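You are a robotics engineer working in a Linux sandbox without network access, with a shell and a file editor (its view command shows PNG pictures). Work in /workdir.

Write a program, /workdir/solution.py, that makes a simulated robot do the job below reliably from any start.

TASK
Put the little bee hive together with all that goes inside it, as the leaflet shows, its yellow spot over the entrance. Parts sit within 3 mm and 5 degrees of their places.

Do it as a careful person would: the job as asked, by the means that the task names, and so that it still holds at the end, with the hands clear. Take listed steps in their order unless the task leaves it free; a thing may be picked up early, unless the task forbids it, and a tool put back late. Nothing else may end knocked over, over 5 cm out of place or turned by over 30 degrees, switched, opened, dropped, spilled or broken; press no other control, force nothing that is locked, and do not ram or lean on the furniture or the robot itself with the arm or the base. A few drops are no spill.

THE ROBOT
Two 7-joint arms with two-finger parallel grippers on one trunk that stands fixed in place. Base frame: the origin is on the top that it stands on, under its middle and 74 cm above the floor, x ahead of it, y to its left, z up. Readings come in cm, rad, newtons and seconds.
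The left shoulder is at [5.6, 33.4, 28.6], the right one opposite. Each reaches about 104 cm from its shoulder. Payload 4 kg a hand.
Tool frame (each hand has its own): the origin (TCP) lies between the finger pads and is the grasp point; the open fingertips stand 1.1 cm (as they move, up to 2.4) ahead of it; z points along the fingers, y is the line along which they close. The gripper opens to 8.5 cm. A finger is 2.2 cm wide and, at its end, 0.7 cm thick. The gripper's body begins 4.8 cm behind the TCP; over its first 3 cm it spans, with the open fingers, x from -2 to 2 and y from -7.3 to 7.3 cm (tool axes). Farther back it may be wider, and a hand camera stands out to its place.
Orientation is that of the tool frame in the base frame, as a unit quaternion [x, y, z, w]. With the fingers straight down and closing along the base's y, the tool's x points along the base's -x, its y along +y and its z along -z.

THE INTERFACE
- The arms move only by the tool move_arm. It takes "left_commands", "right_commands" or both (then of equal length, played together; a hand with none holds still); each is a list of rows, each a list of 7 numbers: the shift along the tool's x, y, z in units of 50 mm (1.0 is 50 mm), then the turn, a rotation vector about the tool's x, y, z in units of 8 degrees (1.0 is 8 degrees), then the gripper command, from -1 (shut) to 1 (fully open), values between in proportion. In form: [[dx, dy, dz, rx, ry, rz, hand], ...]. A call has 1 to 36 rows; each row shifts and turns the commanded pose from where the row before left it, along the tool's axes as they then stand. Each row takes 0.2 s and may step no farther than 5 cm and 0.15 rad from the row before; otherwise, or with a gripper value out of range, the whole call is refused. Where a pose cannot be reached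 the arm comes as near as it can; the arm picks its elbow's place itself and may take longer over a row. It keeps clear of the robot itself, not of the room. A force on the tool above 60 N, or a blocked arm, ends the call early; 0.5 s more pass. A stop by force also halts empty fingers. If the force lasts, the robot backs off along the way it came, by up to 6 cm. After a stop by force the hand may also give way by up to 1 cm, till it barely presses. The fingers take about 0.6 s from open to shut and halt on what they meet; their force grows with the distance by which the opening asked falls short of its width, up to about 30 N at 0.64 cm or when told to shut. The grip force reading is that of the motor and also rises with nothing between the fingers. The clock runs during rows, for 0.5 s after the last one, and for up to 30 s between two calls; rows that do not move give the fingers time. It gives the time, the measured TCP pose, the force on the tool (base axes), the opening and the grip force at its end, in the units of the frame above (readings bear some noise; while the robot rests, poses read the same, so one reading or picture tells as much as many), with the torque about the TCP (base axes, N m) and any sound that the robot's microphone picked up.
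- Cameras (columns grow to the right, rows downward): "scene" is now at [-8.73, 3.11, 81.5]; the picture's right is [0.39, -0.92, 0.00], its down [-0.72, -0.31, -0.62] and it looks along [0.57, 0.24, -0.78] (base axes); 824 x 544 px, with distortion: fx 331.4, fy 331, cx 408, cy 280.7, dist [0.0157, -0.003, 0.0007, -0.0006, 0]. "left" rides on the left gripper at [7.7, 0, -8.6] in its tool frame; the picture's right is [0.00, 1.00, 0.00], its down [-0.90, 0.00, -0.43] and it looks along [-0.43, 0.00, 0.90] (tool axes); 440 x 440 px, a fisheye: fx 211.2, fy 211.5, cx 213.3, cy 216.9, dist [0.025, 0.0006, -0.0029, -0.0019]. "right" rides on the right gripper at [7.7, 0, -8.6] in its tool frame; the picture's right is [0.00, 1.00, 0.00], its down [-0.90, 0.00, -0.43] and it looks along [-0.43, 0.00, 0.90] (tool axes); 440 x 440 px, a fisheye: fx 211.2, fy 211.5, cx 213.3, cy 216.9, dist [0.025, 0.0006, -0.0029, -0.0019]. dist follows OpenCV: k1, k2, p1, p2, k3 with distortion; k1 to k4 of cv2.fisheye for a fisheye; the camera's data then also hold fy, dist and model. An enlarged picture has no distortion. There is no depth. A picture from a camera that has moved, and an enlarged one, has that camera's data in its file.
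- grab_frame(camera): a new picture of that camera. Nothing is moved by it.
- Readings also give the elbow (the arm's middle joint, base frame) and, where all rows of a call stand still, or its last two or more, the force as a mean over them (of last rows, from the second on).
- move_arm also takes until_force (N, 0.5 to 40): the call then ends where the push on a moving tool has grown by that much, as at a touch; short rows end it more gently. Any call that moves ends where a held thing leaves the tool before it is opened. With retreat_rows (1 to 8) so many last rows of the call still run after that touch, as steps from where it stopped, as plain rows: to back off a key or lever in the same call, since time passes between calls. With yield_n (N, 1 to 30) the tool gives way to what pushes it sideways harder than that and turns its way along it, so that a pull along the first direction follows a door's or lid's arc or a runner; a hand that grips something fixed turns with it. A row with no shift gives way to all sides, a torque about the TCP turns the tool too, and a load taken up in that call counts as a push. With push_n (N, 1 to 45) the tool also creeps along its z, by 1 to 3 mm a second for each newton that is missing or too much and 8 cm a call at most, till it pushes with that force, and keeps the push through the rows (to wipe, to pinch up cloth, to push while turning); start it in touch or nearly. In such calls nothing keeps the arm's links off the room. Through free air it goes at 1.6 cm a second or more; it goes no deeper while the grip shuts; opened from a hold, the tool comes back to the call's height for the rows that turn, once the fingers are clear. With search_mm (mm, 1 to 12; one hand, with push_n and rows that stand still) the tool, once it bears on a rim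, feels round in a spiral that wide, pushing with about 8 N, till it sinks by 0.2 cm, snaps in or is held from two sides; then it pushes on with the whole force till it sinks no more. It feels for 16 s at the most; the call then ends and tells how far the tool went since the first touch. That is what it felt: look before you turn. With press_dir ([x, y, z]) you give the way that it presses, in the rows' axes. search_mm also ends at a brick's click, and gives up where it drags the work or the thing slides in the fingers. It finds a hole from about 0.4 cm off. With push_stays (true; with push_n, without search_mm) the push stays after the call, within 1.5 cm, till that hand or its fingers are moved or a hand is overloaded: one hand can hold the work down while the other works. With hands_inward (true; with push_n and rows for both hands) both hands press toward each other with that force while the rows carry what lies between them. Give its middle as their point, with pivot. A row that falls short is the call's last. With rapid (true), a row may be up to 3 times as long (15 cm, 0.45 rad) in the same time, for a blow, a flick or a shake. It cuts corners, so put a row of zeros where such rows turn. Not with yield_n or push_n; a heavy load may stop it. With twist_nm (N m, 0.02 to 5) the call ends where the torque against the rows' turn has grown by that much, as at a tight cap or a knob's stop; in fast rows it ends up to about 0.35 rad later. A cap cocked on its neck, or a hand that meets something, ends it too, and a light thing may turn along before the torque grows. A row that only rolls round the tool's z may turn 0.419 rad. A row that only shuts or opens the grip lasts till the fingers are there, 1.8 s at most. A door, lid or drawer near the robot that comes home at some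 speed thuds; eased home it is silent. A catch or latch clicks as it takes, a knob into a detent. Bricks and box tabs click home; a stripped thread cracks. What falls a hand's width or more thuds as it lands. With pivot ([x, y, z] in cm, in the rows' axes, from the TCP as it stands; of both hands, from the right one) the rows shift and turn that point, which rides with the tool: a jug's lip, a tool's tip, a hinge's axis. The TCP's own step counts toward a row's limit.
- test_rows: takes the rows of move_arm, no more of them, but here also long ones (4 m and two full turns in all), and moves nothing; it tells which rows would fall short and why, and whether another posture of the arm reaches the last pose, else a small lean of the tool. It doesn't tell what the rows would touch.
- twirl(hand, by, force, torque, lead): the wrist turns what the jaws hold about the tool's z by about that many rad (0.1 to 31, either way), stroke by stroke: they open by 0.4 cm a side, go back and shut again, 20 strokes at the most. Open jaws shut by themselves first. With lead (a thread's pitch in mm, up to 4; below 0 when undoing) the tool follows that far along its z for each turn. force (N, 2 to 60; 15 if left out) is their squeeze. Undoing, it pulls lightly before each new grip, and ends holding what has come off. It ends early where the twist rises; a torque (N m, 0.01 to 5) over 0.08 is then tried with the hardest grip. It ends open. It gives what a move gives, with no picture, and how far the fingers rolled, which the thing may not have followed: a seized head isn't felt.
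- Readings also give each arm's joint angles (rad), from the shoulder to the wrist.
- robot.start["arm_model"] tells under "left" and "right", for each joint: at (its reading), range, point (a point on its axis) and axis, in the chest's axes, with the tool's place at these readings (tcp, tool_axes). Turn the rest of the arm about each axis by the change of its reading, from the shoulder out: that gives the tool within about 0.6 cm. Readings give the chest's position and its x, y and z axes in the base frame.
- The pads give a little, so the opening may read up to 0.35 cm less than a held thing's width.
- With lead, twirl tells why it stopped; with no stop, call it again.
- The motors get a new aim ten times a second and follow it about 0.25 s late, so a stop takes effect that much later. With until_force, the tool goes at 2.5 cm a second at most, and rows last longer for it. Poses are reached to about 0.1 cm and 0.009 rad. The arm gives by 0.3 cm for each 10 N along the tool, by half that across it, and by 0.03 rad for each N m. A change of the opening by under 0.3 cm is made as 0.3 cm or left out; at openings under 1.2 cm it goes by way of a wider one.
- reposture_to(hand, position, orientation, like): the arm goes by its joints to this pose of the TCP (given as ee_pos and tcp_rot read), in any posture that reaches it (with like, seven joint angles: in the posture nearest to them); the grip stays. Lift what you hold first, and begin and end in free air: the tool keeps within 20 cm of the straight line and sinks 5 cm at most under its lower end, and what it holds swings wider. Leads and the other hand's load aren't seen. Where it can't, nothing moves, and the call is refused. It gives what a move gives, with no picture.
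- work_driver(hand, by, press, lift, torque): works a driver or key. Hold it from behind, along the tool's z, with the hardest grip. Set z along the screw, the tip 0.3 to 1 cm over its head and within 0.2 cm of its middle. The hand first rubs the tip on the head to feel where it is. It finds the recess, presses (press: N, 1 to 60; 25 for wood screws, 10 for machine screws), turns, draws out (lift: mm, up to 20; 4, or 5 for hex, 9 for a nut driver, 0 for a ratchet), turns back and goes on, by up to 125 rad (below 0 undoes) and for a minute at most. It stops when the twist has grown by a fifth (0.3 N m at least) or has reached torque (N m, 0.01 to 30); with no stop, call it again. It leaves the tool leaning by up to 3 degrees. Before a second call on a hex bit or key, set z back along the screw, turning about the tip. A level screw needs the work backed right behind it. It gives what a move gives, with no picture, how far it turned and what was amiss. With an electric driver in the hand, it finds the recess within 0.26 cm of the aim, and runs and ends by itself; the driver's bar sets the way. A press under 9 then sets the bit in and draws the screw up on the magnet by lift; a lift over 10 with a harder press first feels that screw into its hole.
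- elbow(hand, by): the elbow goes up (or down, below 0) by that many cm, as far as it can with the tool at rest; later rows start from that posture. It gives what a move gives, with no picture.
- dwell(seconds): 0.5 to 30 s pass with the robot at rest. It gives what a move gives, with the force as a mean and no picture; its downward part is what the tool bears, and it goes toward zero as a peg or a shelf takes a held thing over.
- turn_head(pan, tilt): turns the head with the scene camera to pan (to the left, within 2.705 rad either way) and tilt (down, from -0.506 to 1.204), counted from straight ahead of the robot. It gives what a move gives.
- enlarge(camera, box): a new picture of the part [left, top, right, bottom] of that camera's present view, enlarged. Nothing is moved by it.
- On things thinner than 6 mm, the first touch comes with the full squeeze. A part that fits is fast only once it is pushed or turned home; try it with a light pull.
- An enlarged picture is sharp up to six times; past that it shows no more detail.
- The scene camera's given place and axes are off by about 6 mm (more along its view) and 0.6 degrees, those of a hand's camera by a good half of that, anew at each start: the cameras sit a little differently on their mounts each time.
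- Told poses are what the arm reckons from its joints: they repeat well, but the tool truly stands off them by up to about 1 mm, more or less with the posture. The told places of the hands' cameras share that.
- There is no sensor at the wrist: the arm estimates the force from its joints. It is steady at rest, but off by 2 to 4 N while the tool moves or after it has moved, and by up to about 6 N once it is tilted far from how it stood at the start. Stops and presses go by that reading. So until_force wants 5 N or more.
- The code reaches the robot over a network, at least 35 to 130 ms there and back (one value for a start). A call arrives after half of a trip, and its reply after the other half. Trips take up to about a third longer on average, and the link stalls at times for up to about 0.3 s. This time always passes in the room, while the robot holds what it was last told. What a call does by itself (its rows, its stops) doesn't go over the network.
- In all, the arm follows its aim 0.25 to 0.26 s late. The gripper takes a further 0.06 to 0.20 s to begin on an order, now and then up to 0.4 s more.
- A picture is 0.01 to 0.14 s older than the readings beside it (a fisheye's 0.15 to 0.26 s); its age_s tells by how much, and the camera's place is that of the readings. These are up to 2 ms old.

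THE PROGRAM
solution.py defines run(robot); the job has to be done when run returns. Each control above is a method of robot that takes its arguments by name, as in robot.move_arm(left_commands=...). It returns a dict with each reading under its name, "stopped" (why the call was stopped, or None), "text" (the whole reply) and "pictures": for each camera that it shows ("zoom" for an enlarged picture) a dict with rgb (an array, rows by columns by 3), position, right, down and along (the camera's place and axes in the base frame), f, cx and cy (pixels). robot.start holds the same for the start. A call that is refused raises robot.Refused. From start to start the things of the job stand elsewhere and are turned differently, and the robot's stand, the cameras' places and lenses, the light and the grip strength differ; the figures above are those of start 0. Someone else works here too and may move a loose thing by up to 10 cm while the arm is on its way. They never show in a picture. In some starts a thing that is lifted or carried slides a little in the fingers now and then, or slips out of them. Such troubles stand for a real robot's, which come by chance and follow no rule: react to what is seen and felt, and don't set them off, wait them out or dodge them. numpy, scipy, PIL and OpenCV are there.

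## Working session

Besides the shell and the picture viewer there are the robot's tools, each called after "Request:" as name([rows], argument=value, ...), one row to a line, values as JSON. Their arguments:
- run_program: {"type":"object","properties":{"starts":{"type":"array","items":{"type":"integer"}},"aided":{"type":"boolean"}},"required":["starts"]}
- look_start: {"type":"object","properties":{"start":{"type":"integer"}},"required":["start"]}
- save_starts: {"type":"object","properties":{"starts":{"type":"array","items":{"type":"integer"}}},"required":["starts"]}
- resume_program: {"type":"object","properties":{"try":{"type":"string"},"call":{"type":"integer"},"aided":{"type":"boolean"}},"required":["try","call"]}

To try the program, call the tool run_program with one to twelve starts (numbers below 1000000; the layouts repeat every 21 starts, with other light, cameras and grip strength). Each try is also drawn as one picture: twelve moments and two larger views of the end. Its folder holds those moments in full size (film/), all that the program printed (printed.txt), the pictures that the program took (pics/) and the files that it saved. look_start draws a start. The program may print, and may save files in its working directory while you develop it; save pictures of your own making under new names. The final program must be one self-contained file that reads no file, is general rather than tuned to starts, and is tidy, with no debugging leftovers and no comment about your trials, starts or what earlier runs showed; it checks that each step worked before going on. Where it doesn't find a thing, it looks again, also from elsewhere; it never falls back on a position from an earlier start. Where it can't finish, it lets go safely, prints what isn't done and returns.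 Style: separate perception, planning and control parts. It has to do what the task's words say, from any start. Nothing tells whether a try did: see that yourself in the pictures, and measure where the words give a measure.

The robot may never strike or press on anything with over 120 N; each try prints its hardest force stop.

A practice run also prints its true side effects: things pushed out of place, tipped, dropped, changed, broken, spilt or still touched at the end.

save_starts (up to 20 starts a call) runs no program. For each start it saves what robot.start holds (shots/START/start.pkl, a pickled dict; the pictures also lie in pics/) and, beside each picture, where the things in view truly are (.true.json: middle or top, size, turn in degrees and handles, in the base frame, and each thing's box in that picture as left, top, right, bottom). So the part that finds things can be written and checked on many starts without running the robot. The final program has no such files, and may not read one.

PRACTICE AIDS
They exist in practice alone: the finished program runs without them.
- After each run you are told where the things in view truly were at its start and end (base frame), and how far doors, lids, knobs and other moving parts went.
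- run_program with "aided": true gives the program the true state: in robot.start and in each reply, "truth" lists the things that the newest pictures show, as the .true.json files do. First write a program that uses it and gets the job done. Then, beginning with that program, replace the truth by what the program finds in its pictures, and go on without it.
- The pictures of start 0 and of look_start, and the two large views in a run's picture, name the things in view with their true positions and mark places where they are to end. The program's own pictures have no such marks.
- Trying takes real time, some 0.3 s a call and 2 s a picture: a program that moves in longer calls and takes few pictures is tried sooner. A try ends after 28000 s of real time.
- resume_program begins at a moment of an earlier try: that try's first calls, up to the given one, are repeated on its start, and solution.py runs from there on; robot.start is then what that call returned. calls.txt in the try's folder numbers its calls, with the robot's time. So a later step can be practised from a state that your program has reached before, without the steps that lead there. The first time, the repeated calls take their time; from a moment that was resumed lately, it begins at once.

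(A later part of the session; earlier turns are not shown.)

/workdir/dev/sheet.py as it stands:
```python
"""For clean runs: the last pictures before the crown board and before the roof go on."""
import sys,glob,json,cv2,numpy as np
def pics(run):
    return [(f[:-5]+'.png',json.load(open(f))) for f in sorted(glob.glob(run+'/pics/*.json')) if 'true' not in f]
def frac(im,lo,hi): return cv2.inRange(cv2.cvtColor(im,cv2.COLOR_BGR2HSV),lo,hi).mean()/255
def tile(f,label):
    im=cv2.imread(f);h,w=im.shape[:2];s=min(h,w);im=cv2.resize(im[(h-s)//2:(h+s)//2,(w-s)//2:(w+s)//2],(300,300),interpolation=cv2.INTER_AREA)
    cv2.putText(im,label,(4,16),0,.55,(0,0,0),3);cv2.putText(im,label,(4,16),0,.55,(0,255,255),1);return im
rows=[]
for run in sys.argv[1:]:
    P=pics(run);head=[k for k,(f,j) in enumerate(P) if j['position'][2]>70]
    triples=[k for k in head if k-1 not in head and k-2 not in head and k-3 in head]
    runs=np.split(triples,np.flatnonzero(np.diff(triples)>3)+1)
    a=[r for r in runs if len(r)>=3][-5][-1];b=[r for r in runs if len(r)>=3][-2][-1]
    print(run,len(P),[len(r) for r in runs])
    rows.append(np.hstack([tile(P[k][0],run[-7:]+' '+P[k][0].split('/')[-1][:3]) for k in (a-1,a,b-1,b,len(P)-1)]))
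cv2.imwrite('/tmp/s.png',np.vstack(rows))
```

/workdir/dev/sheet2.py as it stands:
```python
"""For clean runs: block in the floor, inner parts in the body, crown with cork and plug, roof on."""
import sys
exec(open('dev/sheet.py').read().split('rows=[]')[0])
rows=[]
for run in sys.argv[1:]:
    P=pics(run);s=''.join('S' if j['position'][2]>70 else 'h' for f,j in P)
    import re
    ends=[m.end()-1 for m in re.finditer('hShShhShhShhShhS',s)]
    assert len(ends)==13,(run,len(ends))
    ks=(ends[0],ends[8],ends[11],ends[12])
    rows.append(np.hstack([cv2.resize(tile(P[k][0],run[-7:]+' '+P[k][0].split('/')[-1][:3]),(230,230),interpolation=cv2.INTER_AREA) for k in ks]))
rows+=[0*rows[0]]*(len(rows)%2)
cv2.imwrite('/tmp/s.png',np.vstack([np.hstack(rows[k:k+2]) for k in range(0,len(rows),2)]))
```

Request:
run_program(starts=[72,73,74,75,76,77,78,79,80,81])

```text
start 72: the program ran to its end; ended at 645 s after 404 calls; force stops 0; side effects: none; picture: runs/036_start72/film.png
truly, at the start (base frame, cm): entrance block middle [69.5, 13.5, 1.6], turned 90.0 degrees; hive body middle [49.5, -9.0, 5.9], turned 90.0 degrees; wax frame middle [66.5, -21.0, 6.0], turned 90.0 degrees; wax frame middle [66.5, -16.0, 6.0], turned 90.0 degrees; wax frame middle [66.5, -11.0, 6.0], turned 90.0 degrees; wax frame middle [66.5, -6.0, 6.0], turned 90.0 degrees; queen excluder middle [66.5, -1.0, 7.0], turned 90.0 degrees; frame feeder middle [67.0, 34.0, 4.7], turned 90.0 degrees; fondant block middle [68.0, 5.5, 4.3], turned 90.0 degrees; crown board middle [67.0, 50.0, 2.8], turned 90.0 degrees; queen cell plug middle [69.5, 22.0, 3.0], turned 90.0 degrees; feed hole cork middle [69.5, 27.2, 2.0], turned 90.0 degrees; hive roof middle [50.0, 47.0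, 4.5], turned 90.0 degrees; hive leaflet middle [28.3, 26.0, 13.3], turned 84.0 degrees; hive floor middle [53.3, 18.0, 2.7], turned 90.0 degrees; hive board middle [58.0, 18.0, 1.8], turned 90.0 degrees
truly, at the end (base frame, cm): hive body middle [52.0, 18.0, 8.5], turned 90.0 degrees; hive roof middle [52.1, 18.1, 16.3], turned 90.0 degrees; hive leaflet middle [28.3, 26.0, 13.3], turned 84.0 degrees; hive floor middle [53.3, 18.0, 2.7], turned 90.0 degrees; hive board middle [58.0, 18.0, 1.8], turned 90.0 degrees
The hive is together, each part within 1.0 mm and 1.3 degrees.

start 73: the program ran to its end; ended at 644 s after 408 calls; force stops 0; side effects: none; picture: runs/036_start73/film.png
truly, at the start (base frame, cm): entrance block middle [69.5, 8.5, 1.6], turned 90.0 degrees; hive body middle [49.5, -14.0, 5.9], turned 90.0 degrees; wax frame middle [66.5, -26.0, 6.0], turned 90.0 degrees; wax frame middle [66.5, -21.0, 6.0], turned 90.0 degrees; wax frame middle [66.5, -16.0, 6.0], turned 90.0 degrees; wax frame middle [66.5, -11.0, 6.0], turned 90.0 degrees; queen excluder middle [66.5, -6.0, 7.0], turned 90.0 degrees; frame feeder middle [67.0, 29.0, 4.7], turned 90.0 degrees; fondant block middle [68.0, 0.5, 4.3], turned 90.0 degrees; crown board middle [67.0, 45.0, 2.8], turned 90.0 degrees; queen cell plug middle [69.5, 17.0, 3.0], turned 90.0 degrees; feed hole cork middle [69.5, 22.2, 2.0], turned 90.0 degrees; hive roof middle [50.0, 42.0, 4.5], turned 90.0 degrees; hive leaflet middle [28.2, 22.1, 13.3], turned 94.0 degrees; hive floor middle [53.2, 13.0, 2.7], turned 90.0 degrees; hive board middle [58.0, 13.0, 1.8], turned 90.0 degrees
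truly, at the end (base frame, cm): hive body middle [52.1, 13.0, 8.5], turned 90.0 degrees; hive roof middle [52.2, 13.0, 16.3], turned 90.0 degrees; hive leaflet middle [28.2, 22.1, 13.3], turned 94.0 degrees; hive floor middle [53.3, 13.0, 2.7], turned 90.0 degrees; hive board middle [58.0, 13.0, 1.8], turned 90.0 degrees
The hive is together, each part within 2.3 mm and 2.8 degrees.

start 74: the program ran to its end; ended at 731 s after 436 calls; force stops 0; side effects: none; picture: runs/036_start74/film.png
truly, at the start (base frame, cm): entrance block middle [69.5, 13.5, 1.6], turned 90.0 degrees; hive body middle [49.5, -9.0, 5.9], turned 90.0 degrees; wax frame middle [66.5, -21.0, 6.0], turned 90.0 degrees; wax frame middle [66.5, -16.0, 6.0], turned 90.0 degrees; wax frame middle [66.5, -11.0, 6.0], turned 90.0 degrees; wax frame middle [66.5, -6.0, 6.0], turned 90.0 degrees; queen excluder middle [66.5, -1.0, 7.0], turned 90.0 degrees; frame feeder middle [67.0, 34.0, 4.7], turned 90.0 degrees; fondant block middle [68.0, 5.5, 4.3], turned 90.0 degrees; crown board middle [67.0, 50.0, 2.8], turned 90.0 degrees; queen cell plug middle [69.5, 22.0, 3.0], turned 90.0 degrees; feed hole cork middle [69.5, 27.2, 2.0], turned 90.0 degrees; hive roof middle [50.0, 47.0, 4.5], turned 90.0 degrees; hive leaflet middle [29.6, 25.3, 13.3], turned 89.0 degrees; hive floor middle [53.3, 18.0, 2.7], turned 90.0 degrees; hive board middle [58.0, 18.0, 1.8], turned 90.0 degrees
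truly, at the end (base frame, cm): hive body middle [52.0, 18.1, 8.5], turned 90.0 degrees; hive roof middle [52.1, 18.2, 16.3], turned 90.0 degrees; hive leaflet middle [29.6, 25.3, 13.3], turned 89.0 degrees; hive floor middle [53.3, 18.1, 2.7], turned 90.0 degrees; hive board middle [58.0, 18.0, 1.8], turned 90.0 degrees
Setback with the frame: the part slipped out.
The hive is together, each part within 2.2 mm and 3.0 degrees.

start 75: the program ran to its end; ended at 630 s after 400 calls; force stops 0; side effects: none; picture: runs/036_start75/film.png
truly, at the start (base frame, cm): entrance block middle [69.5, 13.5, 1.6], turned 90.0 degrees; hive body middle [49.5, -9.0, 5.9], turned 90.0 degrees; wax frame middle [66.5, -21.0, 6.0], turned 90.0 degrees; wax frame middle [66.5, -16.0, 6.0], turned 90.0 degrees; wax frame middle [66.5, -11.0, 6.0], turned 90.0 degrees; wax frame middle [66.5, -6.0, 6.0], turned 90.0 degrees; queen excluder middle [66.5, -1.0, 7.0], turned 90.0 degrees; frame feeder middle [67.0, 34.0, 4.7], turned 90.0 degrees; fondant block middle [68.0, 5.5, 4.3], turned 90.0 degrees; crown board middle [67.0, 50.0, 2.8], turned 90.0 degrees; queen cell plug middle [69.5, 22.0, 3.0], turned 90.0 degrees; feed hole cork middle [69.5, 27.2, 2.0], turned 90.0 degrees; hive roof middle [50.0, 47.0, 4.5], turned 90.0 degrees; hive leaflet middle [28.2, 25.7, 13.3], turned 96.0 degrees; hive floor middle [53.2, 18.0, 2.7], turned 90.0 degrees; hive board middle [58.0, 18.0, 1.8], turned 90.0 degrees
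truly, at the end (base frame, cm): hive body middle [52.1, 18.0, 8.5], turned 90.0 degrees; hive roof middle [52.1, 18.0, 16.3], turned 89.0 degrees; hive leaflet middle [28.2, 25.7, 13.3], turned 96.0 degrees; hive floor middle [53.3, 18.0, 2.7], turned 90.0 degrees; hive board middle [58.0, 18.0, 1.8], turned 90.0 degrees
The hive is together, each part within 0.7 mm and 2.9 degrees.

start 76: the program ran to its end; ended at 714 s after 438 calls; force stops 0; side effects: none; picture: runs/036_start76/film.png
truly, at the start (base frame, cm): entrance block middle [69.5, 13.5, 1.6], turned 90.0 degrees; hive body middle [49.5, -9.0, 5.9], turned 90.0 degrees; wax frame middle [66.5, -21.0, 6.0], turned 90.0 degrees; wax frame middle [66.5, -16.0, 6.0], turned 90.0 degrees; wax frame middle [66.5, -11.0, 6.0], turned 90.0 degrees; wax frame middle [66.5, -6.0, 6.0], turned 90.0 degrees; queen excluder middle [66.5, -1.0, 7.0], turned 90.0 degrees; frame feeder middle [67.0, 34.0, 4.7], turned 90.0 degrees; fondant block middle [68.0, 5.5, 4.3], turned 90.0 degrees; crown board middle [67.0, 50.0, 2.8], turned 90.0 degrees; queen cell plug middle [69.5, 22.0, 3.0], turned 90.0 degrees; feed hole cork middle [69.5, 27.2, 2.0], turned 90.0 degrees; hive roof middle [50.0, 47.0, 4.5], turned 90.0 degrees; hive leaflet middle [30.8, 22.1, 13.3], turned 90.0 degrees; hive floor middle [53.3, 18.0, 2.7], turned 90.0 degrees; hive board middle [58.0, 18.0, 1.8], turned 90.0 degrees
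truly, at the end (base frame, cm): hive body middle [52.0, 18.0, 8.5], turned 90.0 degrees; hive roof middle [51.9, 18.1, 16.3], turned 90.0 degrees; hive leaflet middle [30.8, 22.1, 13.3], turned 90.0 degrees; hive floor middle [53.3, 18.0, 2.7], turned 90.0 degrees; hive board middle [58.0, 18.0, 1.8], turned 90.0 degrees
Setback with the frame: the part slipped out.
Setback with the feeder: the part slipped out.
The hive is together, each part within 2.0 mm and 2.2 degrees.

start 77: the program ran to its end; ended at 629 s after 399 calls; force stops 0; side effects: none; picture: runs/036_start77/film.png
truly, at the start (base frame, cm): entrance block middle [69.5, 13.5, 1.6], turned 90.0 degrees; hive body middle [49.5, -9.0, 5.9], turned 90.0 degrees; wax frame middle [66.5, -21.0, 6.0], turned 90.0 degrees; wax frame middle [66.5, -16.0, 6.0], turned 90.0 degrees; wax frame middle [66.5, -11.0, 6.0], turned 90.0 degrees; wax frame middle [66.5, -6.0, 6.0], turned 90.0 degrees; queen excluder middle [66.5, -1.0, 7.0], turned 90.0 degrees; frame feeder middle [67.0, 34.0, 4.7], turned 90.0 degrees; fondant block middle [68.0, 5.5, 4.3], turned 90.0 degrees; crown board middle [67.0, 50.0, 2.8], turned 90.0 degrees; queen cell plug middle [69.5, 22.0, 3.0], turned 90.0 degrees; feed hole cork middle [69.5, 27.2, 2.0], turned 90.0 degrees; hive roof middle [50.0, 47.0, 4.5], turned 90.0 degrees; hive leaflet middle [27.4, 23.6, 13.3], turned 94.0 degrees; hive floor middle [53.3, 18.0, 2.7], turned 90.0 degrees; hive board middle [58.0, 18.0, 1.8], turned 90.0 degrees
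truly, at the end (base frame, cm): hive body middle [52.1, 18.0, 8.5], turned 90.0 degrees; hive roof middle [52.0, 18.0, 16.3], turned 90.0 degrees; hive leaflet middle [27.4, 23.6, 13.3], turned 94.0 degrees; hive floor middle [53.3, 18.0, 2.7], turned 90.0 degrees; hive board middle [58.0, 18.0, 1.8], turned 90.0 degrees
The hive is together, each part within 1.4 mm and 1.7 degrees.

start 78: the program ran to its end; ended at 728 s after 427 calls; force stops 0; side effects: none; picture: runs/036_start78/film.png
truly, at the start (base frame, cm): entrance block middle [69.5, 13.5, 1.6], turned 90.0 degrees; hive body middle [49.5, -9.0, 5.9], turned 90.0 degrees; wax frame middle [66.5, -21.0, 6.0], turned 90.0 degrees; wax frame middle [66.5, -16.0, 6.0], turned 90.0 degrees; wax frame middle [66.5, -11.0, 6.0], turned 90.0 degrees; wax frame middle [66.5, -6.0, 6.0], turned 90.0 degrees; queen excluder middle [66.5, -1.0, 7.0], turned 90.0 degrees; frame feeder middle [67.0, 34.0, 4.7], turned 90.0 degrees; fondant block middle [68.0, 5.5, 4.3], turned 90.0 degrees; crown board middle [67.0, 50.0, 2.8], turned 90.0 degrees; queen cell plug middle [69.5, 22.0, 3.0], turned 90.0 degrees; feed hole cork middle [69.5, 27.2, 2.0], turned 90.0 degrees; hive roof middle [50.0, 47.0, 4.5], turned 90.0 degrees; hive leaflet middle [30.0, 21.2, 13.3], turned 91.0 degrees; hive floor middle [53.3, 18.0, 2.7], turned 90.0 degrees; hive board middle [58.0, 18.0, 1.8], turned 90.0 degrees
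truly, at the end (base frame, cm): hive body middle [52.1, 18.0, 8.5], turned 90.0 degrees; hive roof middle [52.0, 18.0, 16.3], turned 90.0 degrees; hive leaflet middle [30.0, 21.2, 13.3], turned 91.0 degrees; hive floor middle [53.3, 18.0, 2.7], turned 90.0 degrees; hive board middle [58.0, 18.0, 1.8], turned 90.0 degrees
Setback with the excluder: the part slipped out.
The hive is together, each part within 1.1 mm and 2.1 degrees.

start 79: the program ran to its end; ended at 671 s after 409 calls; force stops 0; side effects: none; picture: runs/036_start79/film.png
truly, at the start (base frame, cm): entrance block middle [74.5, 8.5, 1.6], turned 90.0 degrees; hive body middle [54.5, -14.0, 5.9], turned 90.0 degrees; wax frame middle [71.5, -26.0, 6.0], turned 90.0 degrees; wax frame middle [71.5, -21.0, 6.0], turned 90.0 degrees; wax frame middle [71.5, -16.0, 6.0], turned 90.0 degrees; wax frame middle [71.5, -11.0, 6.0], turned 90.0 degrees; queen excluder middle [71.5, -6.0, 7.0], turned 90.0 degrees; frame feeder middle [72.0, 29.0, 4.7], turned 90.0 degrees; fondant block middle [73.0, 0.5, 4.3], turned 90.0 degrees; crown board middle [72.0, 45.0, 2.8], turned 90.0 degrees; queen cell plug middle [74.5, 17.0, 3.0], turned 90.0 degrees; feed hole cork middle [74.5, 22.2, 2.0], turned 90.0 degrees; hive roof middle [55.0, 42.0, 4.5], turned 90.0 degrees; hive leaflet middle [35.1, 25.7, 13.3], turned 94.0 degrees; hive floor middle [58.3, 13.0, 2.7], turned 90.0 degrees; hive board middle [63.0, 13.0, 1.8], turned 90.0 degrees
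truly, at the end (base frame, cm): hive body middle [57.1, 12.9, 8.5], turned 90.0 degrees; hive roof middle [57.1, 12.9, 16.3], turned 90.0 degrees; hive leaflet middle [35.1, 25.7, 13.3], turned 94.0 degrees; hive floor middle [58.3, 13.0, 2.7], turned 90.0 degrees; hive board middle [63.0, 13.0, 1.8], turned 90.0 degrees
The hive is together, each part within 2.4 mm and 1.8 degrees.

start 80: the program ran to its end; ended at 644 s after 402 calls; force stops 0; side effects: none; picture: runs/036_start80/film.png
truly, at the start (base frame, cm): entrance block middle [69.5, 8.5, 1.6], turned 90.0 degrees; hive body middle [49.5, -14.0, 5.9], turned 90.0 degrees; wax frame middle [66.5, -26.0, 6.0], turned 90.0 degrees; wax frame middle [66.5, -21.0, 6.0], turned 90.0 degrees; wax frame middle [66.5, -16.0, 6.0], turned 90.0 degrees; wax frame middle [66.5, -11.0, 6.0], turned 90.0 degrees; queen excluder middle [66.5, -6.0, 7.0], turned 90.0 degrees; frame feeder middle [67.0, 29.0, 4.7], turned 90.0 degrees; fondant block middle [68.0, 0.5, 4.3], turned 90.0 degrees; crown board middle [67.0, 45.0, 2.8], turned 90.0 degrees; queen cell plug middle [69.5, 17.0, 3.0], turned 90.0 degrees; feed hole cork middle [69.5, 22.2, 2.0], turned 90.0 degrees; hive roof middle [50.0, 42.0, 4.5], turned 90.0 degrees; hive leaflet middle [30.8, 21.5, 13.3], turned 89.0 degrees; hive floor middle [53.3, 13.0, 2.7], turned 90.0 degrees; hive board middle [58.0, 13.0, 1.8], turned 90.0 degrees
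truly, at the end (base frame, cm): hive body middle [52.0, 12.9, 8.5], turned 90.0 degrees; hive roof middle [52.1, 12.9, 16.3], turned 90.0 degrees; hive leaflet middle [30.8, 21.5, 13.3], turned 89.0 degrees; hive floor middle [53.3, 13.0, 2.7], turned 90.0 degrees; hive board middle [58.0, 13.0, 1.8], turned 90.0 degrees
The hive is together, each part within 1.1 mm and 3.5 degrees.

start 81: the program ran to its end; ended at 788 s after 451 calls; force stops 0; side effects: none; picture: runs/036_start81/film.png
truly, at the start (base frame, cm): entrance block middle [69.5, 13.5, 1.6], turned 90.0 degrees; hive body middle [49.5, -9.0, 5.9], turned 90.0 degrees; wax frame middle [66.5, -21.0, 6.0], turned 90.0 degrees; wax frame middle [66.5, -16.0, 6.0], turned 90.0 degrees; wax frame middle [66.5, -11.0, 6.0], turned 90.0 degrees; wax frame middle [66.5, -6.0, 6.0], turned 90.0 degrees; queen excluder middle [66.5, -1.0, 7.0], turned 90.0 degrees; frame feeder middle [67.0, 34.0, 4.7], turned 90.0 degrees; fondant block middle [68.0, 5.5, 4.3], turned 90.0 degrees; crown board middle [67.0, 50.0, 2.8], turned 90.0 degrees; queen cell plug middle [69.5, 22.0, 3.0], turned 90.0 degrees; feed hole cork middle [69.5, 27.2, 2.0], turned 90.0 degrees; hive roof middle [50.0, 47.0, 4.5], turned 90.0 degrees; hive leaflet middle [29.7, 22.1, 13.3], turned 89.0 degrees; hive floor middle [53.3, 18.0, 2.7], turned 90.0 degrees; hive board middle [58.0, 18.0, 1.8], turned 90.0 degrees
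truly, at the end (base frame, cm): hive body middle [52.0, 18.0, 8.5], turned 90.0 degrees; hive roof middle [52.0, 18.0, 16.3], turned 89.0 degrees; hive leaflet middle [29.7, 22.1, 13.3], turned 89.0 degrees; hive floor middle [53.3, 18.0, 2.7], turned 90.0 degrees; hive board middle [58.0, 18.0, 1.8], turned 90.0 degrees
Setback with the block: the part slipped out.
Setback with the frame: the part slipped out.
The hive is together, each part within 1.1 mm and 2.5 degrees.
```

Request:
run_program(starts=[82,83,84,85,86,87,88,89,90,91,92])

```text
start 82: the program ran to its end; ended at 666 s after 417 calls; force stops 0; side effects: none; picture: runs/037_start82/film.png
truly, at the start (base frame, cm): entrance block middle [74.5, 8.5, 1.6], turned 90.0 degrees; hive body middle [54.5, -14.0, 5.9], turned 90.0 degrees; wax frame middle [71.5, -26.0, 6.0], turned 90.0 degrees; wax frame middle [71.5, -21.0, 6.0], turned 90.0 degrees; wax frame middle [71.5, -16.0, 6.0], turned 90.0 degrees; wax frame middle [71.5, -11.0, 6.0], turned 90.0 degrees; queen excluder middle [71.5, -6.0, 7.0], turned 90.0 degrees; frame feeder middle [72.0, 29.0, 4.7], turned 90.0 degrees; fondant block middle [73.0, 0.5, 4.3], turned 90.0 degrees; crown board middle [72.0, 45.0, 2.8], turned 90.0 degrees; queen cell plug middle [74.5, 17.0, 3.0], turned 90.0 degrees; feed hole cork middle [74.5, 22.2, 2.0], turned 90.0 degrees; hive roof middle [55.0, 42.0, 4.5], turned 90.0 degrees; hive leaflet middle [34.9, 23.5, 13.3], turned 93.0 degrees; hive floor middle [58.3, 13.0, 2.7], turned 90.0 degrees; jar of marmalade middle [14.0, 60.0, 17.0], turned -10.0 degrees
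truly, at the end (base frame, cm): hive body middle [57.1, 12.9, 8.5], turned 90.0 degrees; hive roof middle [57.1, 12.9, 16.3], turned 91.0 degrees; hive leaflet middle [34.9, 23.5, 13.3], turned 93.0 degrees; hive floor middle [58.3, 13.0, 2.7], turned 90.0 degrees; hive board middle [63.0, 13.0, 1.8], turned 90.0 degrees
The hive is together, each part within 2.0 mm and 1.9 degrees.

start 83: the program ran to its end; ended at 642 s after 413 calls; force stops 0; side effects: none; picture: runs/037_start83/film.png
truly, at the start (base frame, cm): entrance block middle [69.5, 13.5, 1.6], turned 90.0 degrees; hive body middle [49.5, -9.0, 5.9], turned 90.0 degrees; wax frame middle [66.5, -21.0, 6.0], turned 90.0 degrees; wax frame middle [66.5, -16.0, 6.0], turned 90.0 degrees; wax frame middle [66.5, -11.0, 6.0], turned 90.0 degrees; wax frame middle [66.5, -6.0, 6.0], turned 90.0 degrees; queen excluder middle [66.5, -1.0, 7.0], turned 90.0 degrees; frame feeder middle [67.0, 34.0, 4.7], turned 90.0 degrees; fondant block middle [68.0, 5.5, 4.3], turned 90.0 degrees; crown board middle [67.0, 50.0, 2.8], turned 90.0 degrees; queen cell plug middle [69.5, 22.0, 3.0], turned 90.0 degrees; feed hole cork middle [69.5, 27.2, 2.0], turned 90.0 degrees; hive roof middle [50.0, 47.0, 4.5], turned 90.0 degrees; hive floor middle [53.3, 18.0, 2.7], turned 90.0 degrees; hive leaflet middle [29.1, 24.6, 13.3], turned 94.0 degrees; hive board middle [58.0, 18.0, 1.8], turned 90.0 degrees
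truly, at the end (base frame, cm): hive body middle [52.0, 17.9, 8.5], turned 90.0 degrees; hive roof middle [52.0, 17.9, 16.3], turned 90.0 degrees; hive leaflet middle [29.1, 24.6, 13.3], turned 94.0 degrees; hive floor middle [53.3, 18.0, 2.7], turned 90.0 degrees; hive board middle [58.0, 18.0, 1.8], turned 90.0 degrees
The hive is together, each part within 1.9 mm and 2.3 degrees.

start 84: the program ran to its end; ended at 690 s after 423 calls; force stops 0; side effects: none; picture: runs/037_start84/film.png
truly, at the start (base frame, cm): entrance block middle [74.5, 8.5, 1.6], turned 90.0 degrees; hive body middle [54.5, -14.0, 5.9], turned 90.0 degrees; wax frame middle [71.5, -26.0, 6.0], turned 90.0 degrees; wax frame middle [71.5, -21.0, 6.0], turned 90.0 degrees; wax frame middle [71.5, -16.0, 6.0], turned 90.0 degrees; wax frame middle [71.5, -11.0, 6.0], turned 90.0 degrees; queen excluder middle [71.5, -6.0, 7.0], turned 90.0 degrees; frame feeder middle [72.0, 29.0, 4.7], turned 90.0 degrees; fondant block middle [73.0, 0.5, 4.3], turned 90.0 degrees; crown board middle [72.0, 45.0, 2.8], turned 90.0 degrees; queen cell plug middle [74.5, 17.0, 3.0], turned 90.0 degrees; feed hole cork middle [74.5, 22.2, 2.0], turned 90.0 degrees; hive roof middle [55.0, 42.0, 4.5], turned 90.0 degrees; hive leaflet middle [34.7, 21.7, 13.3], turned 90.0 degrees; hive floor middle [58.3, 13.0, 2.7], turned 90.0 degrees; hive board middle [63.0, 13.0, 1.8], turned 90.0 degrees
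truly, at the end (base frame, cm): hive body middle [57.0, 12.9, 8.5], turned 90.0 degrees; hive roof middle [57.0, 13.0, 16.3], turned 90.0 degrees; hive leaflet middle [34.7, 21.7, 13.3], turned 90.0 degrees; hive floor middle [58.3, 13.0, 2.7], turned 90.0 degrees; hive board middle [63.0, 13.0, 1.8], turned 90.0 degrees
Setback with the feeder: the part slipped out.
The hive is together, each part within 1.2 mm and 2.3 degrees.

start 85: the program ran to its end; ended at 620 s after 394 calls; force stops 0; side effects: none; picture: runs/037_start85/film.png
truly, at the start (base frame, cm): entrance block middle [74.5, 8.5, 1.6], turned 90.0 degrees; hive body middle [54.5, -14.0, 5.9], turned 90.0 degrees; wax frame middle [71.5, -26.0, 6.0], turned 90.0 degrees; wax frame middle [71.5, -21.0, 6.0], turned 90.0 degrees; wax frame middle [71.5, -16.0, 6.0], turned 90.0 degrees; wax frame middle [71.5, -11.0, 6.0], turned 90.0 degrees; queen excluder middle [71.5, -6.0, 7.0], turned 90.0 degrees; frame feeder middle [72.0, 29.0, 4.7], turned 90.0 degrees; fondant block middle [73.0, 0.5, 4.3], turned 90.0 degrees; crown board middle [72.0, 45.0, 2.8], turned 90.0 degrees; queen cell plug middle [74.5, 17.0, 3.0], turned 90.0 degrees; feed hole cork middle [74.5, 22.2, 2.0], turned 90.0 degrees; hive roof middle [55.0, 42.0, 4.5], turned 90.0 degrees; hive leaflet middle [35.5, 22.3, 13.3], turned 91.0 degrees; hive floor middle [58.3, 13.0, 2.7], turned 90.0 degrees; hive board middle [63.0, 13.0, 1.8], turned 90.0 degrees
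truly, at the end (base frame, cm): hive body middle [57.1, 12.9, 8.5], turned 90.0 degrees; hive roof middle [57.0, 12.9, 16.3], turned 90.0 degrees; hive leaflet middle [35.5, 22.3, 13.3], turned 91.0 degrees; hive floor middle [58.3, 13.0, 2.7], turned 90.0 degrees; hive board middle [63.0, 13.0, 1.8], turned 90.0 degrees
The hive is together, each part within 1.4 mm and 2.8 degrees.

start 86: the program ran to its end; ended at 706 s after 438 calls; force stops 0; side effects: none; picture: runs/037_start86/film.png
truly, at the start (base frame, cm): entrance block middle [69.5, 13.5, 1.6], turned 90.0 degrees; hive body middle [49.5, -9.0, 5.9], turned 90.0 degrees; wax frame middle [66.5, -21.0, 6.0], turned 90.0 degrees; wax frame middle [66.5, -16.0, 6.0], turned 90.0 degrees; wax frame middle [66.5, -11.0, 6.0], turned 90.0 degrees; wax frame middle [66.5, -6.0, 6.0], turned 90.0 degrees; queen excluder middle [66.5, -1.0, 7.0], turned 90.0 degrees; frame feeder middle [67.0, 34.0, 4.7], turned 90.0 degrees; fondant block middle [68.0, 5.5, 4.3], turned 90.0 degrees; crown board middle [67.0, 50.0, 2.8], turned 90.0 degrees; queen cell plug middle [69.5, 22.0, 3.0], turned 90.0 degrees; feed hole cork middle [69.5, 27.2, 2.0], turned 90.0 degrees; hive roof middle [50.0, 47.0, 4.5], turned 90.0 degrees; hive leaflet middle [28.2, 25.1, 13.3], turned 93.0 degrees; hive floor middle [53.3, 18.0, 2.7], turned 90.0 degrees; hive board middle [58.0, 18.0, 1.8], turned 90.0 degrees
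truly, at the end (base frame, cm): hive body middle [52.1, 17.9, 8.5], turned 90.0 degrees; hive roof middle [52.0, 18.0, 16.3], turned 90.0 degrees; hive leaflet middle [28.2, 25.1, 13.3], turned 93.0 degrees; hive floor middle [53.3, 18.0, 2.7], turned 90.0 degrees; hive board middle [58.0, 18.0, 1.8], turned 90.0 degrees
Setback with the crown: the part slipped out.
Setback with the roof: the part slipped out.
The hive is together, each part within 1.2 mm and 2.8 degrees.

start 87: the program ran to its end; ended at 635 s after 402 calls; force stops 0; side effects: none; picture: runs/037_start87/film.png
truly, at the start (base frame, cm): entrance block middle [69.5, 13.5, 1.6], turned 90.0 degrees; hive body middle [49.5, -9.0, 5.9], turned 90.0 degrees; wax frame middle [66.5, -21.0, 6.0], turned 90.0 degrees; wax frame middle [66.5, -16.0, 6.0], turned 90.0 degrees; wax frame middle [66.5, -11.0, 6.0], turned 90.0 degrees; wax frame middle [66.5, -6.0, 6.0], turned 90.0 degrees; queen excluder middle [66.5, -1.0, 7.0], turned 90.0 degrees; frame feeder middle [67.0, 34.0, 4.7], turned 90.0 degrees; fondant block middle [68.0, 5.5, 4.3], turned 90.0 degrees; crown board middle [67.0, 50.0, 2.8], turned 90.0 degrees; queen cell plug middle [69.5, 22.0, 3.0], turned 90.0 degrees; feed hole cork middle [69.5, 27.2, 2.0], turned 90.0 degrees; hive roof middle [50.0, 47.0, 4.5], turned 90.0 degrees; hive leaflet middle [28.0, 21.8, 13.3], turned 86.0 degrees; hive floor middle [53.2, 18.0, 2.7], turned 90.0 degrees; hive board middle [58.0, 18.0, 1.8], turned 90.0 degrees
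truly, at the end (base frame, cm): hive body middle [52.1, 18.0, 8.5], turned 90.0 degrees; hive roof middle [52.0, 18.1, 16.3], turned 91.0 degrees; hive leaflet middle [28.0, 21.8, 13.3], turned 86.0 degrees; hive floor middle [53.3, 18.0, 2.7], turned 90.0 degrees; hive board middle [58.0, 18.0, 1.8], turned 90.0 degrees
The hive is together, each part within 2.2 mm and 1.7 degrees.

start 88: the program ran to its end; ended at 634 s after 397 calls; force stops 0; side effects: none; picture: runs/037_start88/film.png
truly, at the start (base frame, cm): entrance block middle [69.5, 13.5, 1.6], turned 90.0 degrees; hive body middle [49.5, -9.0, 5.9], turned 90.0 degrees; wax frame middle [66.5, -21.0, 6.0], turned 90.0 degrees; wax frame middle [66.5, -16.0, 6.0], turned 90.0 degrees; wax frame middle [66.5, -11.0, 6.0], turned 90.0 degrees; wax frame middle [66.5, -6.0, 6.0], turned 90.0 degrees; queen excluder middle [66.5, -1.0, 7.0], turned 90.0 degrees; frame feeder middle [67.0, 34.0, 4.7], turned 90.0 degrees; fondant block middle [68.0, 5.5, 4.3], turned 90.0 degrees; crown board middle [67.0, 50.0, 2.8], turned 90.0 degrees; queen cell plug middle [69.5, 22.0, 3.0], turned 90.0 degrees; feed hole cork middle [69.5, 27.2, 2.0], turned 90.0 degrees; hive roof middle [50.0, 47.0, 4.5], turned 90.0 degrees; hive leaflet middle [28.9, 24.6, 13.3], turned 85.0 degrees; hive floor middle [53.3, 18.0, 2.7], turned 90.0 degrees; jar of marmalade middle [9.0, 65.0, 17.0], turned -10.0 degrees
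truly, at the end (base frame, cm): hive body middle [52.0, 17.9, 8.5], turned 90.0 degrees; hive roof middle [52.0, 17.9, 16.3], turned 90.0 degrees; hive leaflet middle [28.9, 24.6, 13.3], turned 85.0 degrees; hive floor middle [53.3, 18.0, 2.7], turned 90.0 degrees; hive board middle [58.0, 18.0, 1.8], turned 90.0 degrees
The hive is together, each part within 1.7 mm and 1.9 degrees.

start 89: the program ran to its end; ended at 666 s after 422 calls; force stops 0; side effects: none; picture: runs/037_start89/film.png
truly, at the start (base frame, cm): entrance block middle [69.5, 8.5, 1.6], turned 90.0 degrees; hive body middle [49.5, -14.0, 5.9], turned 90.0 degrees; wax frame middle [66.5, -26.0, 6.0], turned 90.0 degrees; wax frame middle [66.5, -21.0, 6.0], turned 90.0 degrees; wax frame middle [66.5, -16.0, 6.0], turned 90.0 degrees; wax frame middle [66.5, -11.0, 6.0], turned 90.0 degrees; queen excluder middle [66.5, -6.0, 7.0], turned 90.0 degrees; frame feeder middle [67.0, 29.0, 4.7], turned 90.0 degrees; fondant block middle [68.0, 0.5, 4.3], turned 90.0 degrees; crown board middle [67.0, 45.0, 2.8], turned 90.0 degrees; queen cell plug middle [69.5, 17.0, 3.0], turned 90.0 degrees; feed hole cork middle [69.5, 22.2, 2.0], turned 90.0 degrees; hive roof middle [50.0, 42.0, 4.5], turned 90.0 degrees; hive leaflet middle [29.5, 23.2, 13.3], turned 95.0 degrees; hive floor middle [53.3, 13.0, 2.7], turned 90.0 degrees; hive board middle [58.0, 13.0, 1.8], turned 90.0 degrees
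truly, at the end (base frame, cm): hive body middle [52.1, 13.0, 8.5], turned 90.0 degrees; hive roof middle [52.2, 13.0, 16.3], turned 90.0 degrees; hive leaflet middle [29.5, 23.2, 13.3], turned 95.0 degrees; hive floor middle [53.3, 13.0, 2.7], turned 90.0 degrees; hive board middle [58.0, 13.0, 1.8], turned 90.0 degrees
The hive is together, each part within 1.9 mm and 2.6 degrees.

start 90: the program ran to its end; ended at 652 s after 403 calls; force stops 0; side effects: none; picture: runs/037_start90/film.png
truly, at the start (base frame, cm): entrance block middle [69.5, 13.5, 1.6], turned 90.0 degrees; hive body middle [49.5, -9.0, 5.9], turned 90.0 degrees; wax frame middle [66.5, -21.0, 6.0], turned 90.0 degrees; wax frame middle [66.5, -16.0, 6.0], turned 90.0 degrees; wax frame middle [66.5, -11.0, 6.0], turned 90.0 degrees; wax frame middle [66.5, -6.0, 6.0], turned 90.0 degrees; queen excluder middle [66.5, -1.0, 7.0], turned 90.0 degrees; frame feeder middle [67.0, 34.0, 4.7], turned 90.0 degrees; fondant block middle [68.0, 5.5, 4.3], turned 90.0 degrees; crown board middle [67.0, 50.0, 2.8], turned 90.0 degrees; queen cell plug middle [69.5, 22.0, 3.0], turned 90.0 degrees; feed hole cork middle [69.5, 27.2, 2.0], turned 90.0 degrees; hive roof middle [50.0, 47.0, 4.5], turned 90.0 degrees; hive leaflet middle [28.5, 23.7, 13.3], turned 84.0 degrees; hive floor middle [53.2, 18.0, 2.7], turned 90.0 degrees; hive board middle [58.0, 18.0, 1.8], turned 90.0 degrees
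truly, at the end (base frame, cm): hive body middle [52.0, 17.9, 8.5], turned 90.0 degrees; hive roof middle [52.0, 17.8, 16.3], turned 90.0 degrees; hive leaflet middle [28.5, 23.7, 13.3], turned 84.0 degrees; hive floor middle [53.3, 18.0, 2.7], turned 90.0 degrees; hive board middle [58.0, 18.0, 1.8], turned 90.0 degrees
The hive is together, each part within 2.6 mm and 3.7 degrees.

start 91: the program ran to its end; ended at 625 s after 401 calls; force stops 0; side effects: none; picture: runs/037_start91/film.png
truly, at the start (base frame, cm): entrance block middle [69.5, 13.5, 1.6], turned 90.0 degrees; hive body middle [49.5, -9.0, 5.9], turned 90.0 degrees; wax frame middle [66.5, -21.0, 6.0], turned 90.0 degrees; wax frame middle [66.5, -16.0, 6.0], turned 90.0 degrees; wax frame middle [66.5, -11.0, 6.0], turned 90.0 degrees; wax frame middle [66.5, -6.0, 6.0], turned 90.0 degrees; queen excluder middle [66.5, -1.0, 7.0], turned 90.0 degrees; frame feeder middle [67.0, 34.0, 4.7], turned 90.0 degrees; fondant block middle [68.0, 5.5, 4.3], turned 90.0 degrees; crown board middle [67.0, 50.0, 2.8], turned 90.0 degrees; queen cell plug middle [69.5, 22.0, 3.0], turned 90.0 degrees; feed hole cork middle [69.5, 27.2, 2.0], turned 90.0 degrees; hive roof middle [50.0, 47.0, 4.5], turned 90.0 degrees; hive leaflet middle [29.7, 23.4, 13.3], turned 94.0 degrees; hive floor middle [53.2, 18.0, 2.7], turned 90.0 degrees; hive board middle [58.0, 18.0, 1.8], turned 90.0 degrees
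truly, at the end (base frame, cm): hive body middle [52.0, 18.0, 8.5], turned 90.0 degrees; hive roof middle [52.1, 18.0, 16.3], turned 90.0 degrees; hive leaflet middle [29.7, 23.4, 13.3], turned 94.0 degrees; hive floor middle [53.3, 18.0, 2.7], turned 90.0 degrees; hive board middle [58.0, 18.0, 1.8], turned 90.0 degrees
The hive is together, each part within 0.9 mm and 2.9 degrees.

start 92: the program ran to its end; ended at 656 s after 414 calls; force stops 0; side effects: none; picture: runs/037_start92/film.png
truly, at the start (base frame, cm): entrance block middle [69.5, 8.5, 1.6], turned 90.0 degrees; hive body middle [49.5, -14.0, 5.9], turned 90.0 degrees; wax frame middle [66.5, -26.0, 6.0], turned 90.0 degrees; wax frame middle [66.5, -21.0, 6.0], turned 90.0 degrees; wax frame middle [66.5, -16.0, 6.0], turned 90.0 degrees; wax frame middle [66.5, -11.0, 6.0], turned 90.0 degrees; queen excluder middle [66.5, -6.0, 7.0], turned 90.0 degrees; frame feeder middle [67.0, 29.0, 4.7], turned 90.0 degrees; fondant block middle [68.0, 0.5, 4.3], turned 90.0 degrees; crown board middle [67.0, 45.0, 2.8], turned 90.0 degrees; queen cell plug middle [69.5, 17.0, 3.0], turned 90.0 degrees; feed hole cork middle [69.5, 22.2, 2.0], turned 90.0 degrees; hive roof middle [50.0, 42.0, 4.5], turned 90.0 degrees; hive leaflet middle [29.3, 21.5, 13.3], turned 90.0 degrees; hive floor middle [53.3, 13.0, 2.7], turned 90.0 degrees; hive board middle [58.0, 13.0, 1.8], turned 90.0 degrees
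truly, at the end (base frame, cm): hive body middle [52.0, 13.0, 8.5], turned 90.0 degrees; hive roof middle [52.1, 13.0, 16.3], turned 90.0 degrees; hive leaflet middle [29.3, 21.5, 13.3], turned 90.0 degrees; hive floor middle [53.3, 13.0, 2.7], turned 90.0 degrees; hive board middle [58.0, 13.0, 1.8], turned 90.0 degrees
The hive is together, each part within 1.0 mm and 2.5 degrees.
```

```bash
cd /workdir && python3 dev/sheet2.py runs/036_* && cp /tmp/s.png /tmp/s36.png && python3 dev/sheet2.py runs/037_* && cp /tmp/s.png /tmp/s37.png
```

```text
(no output)
```

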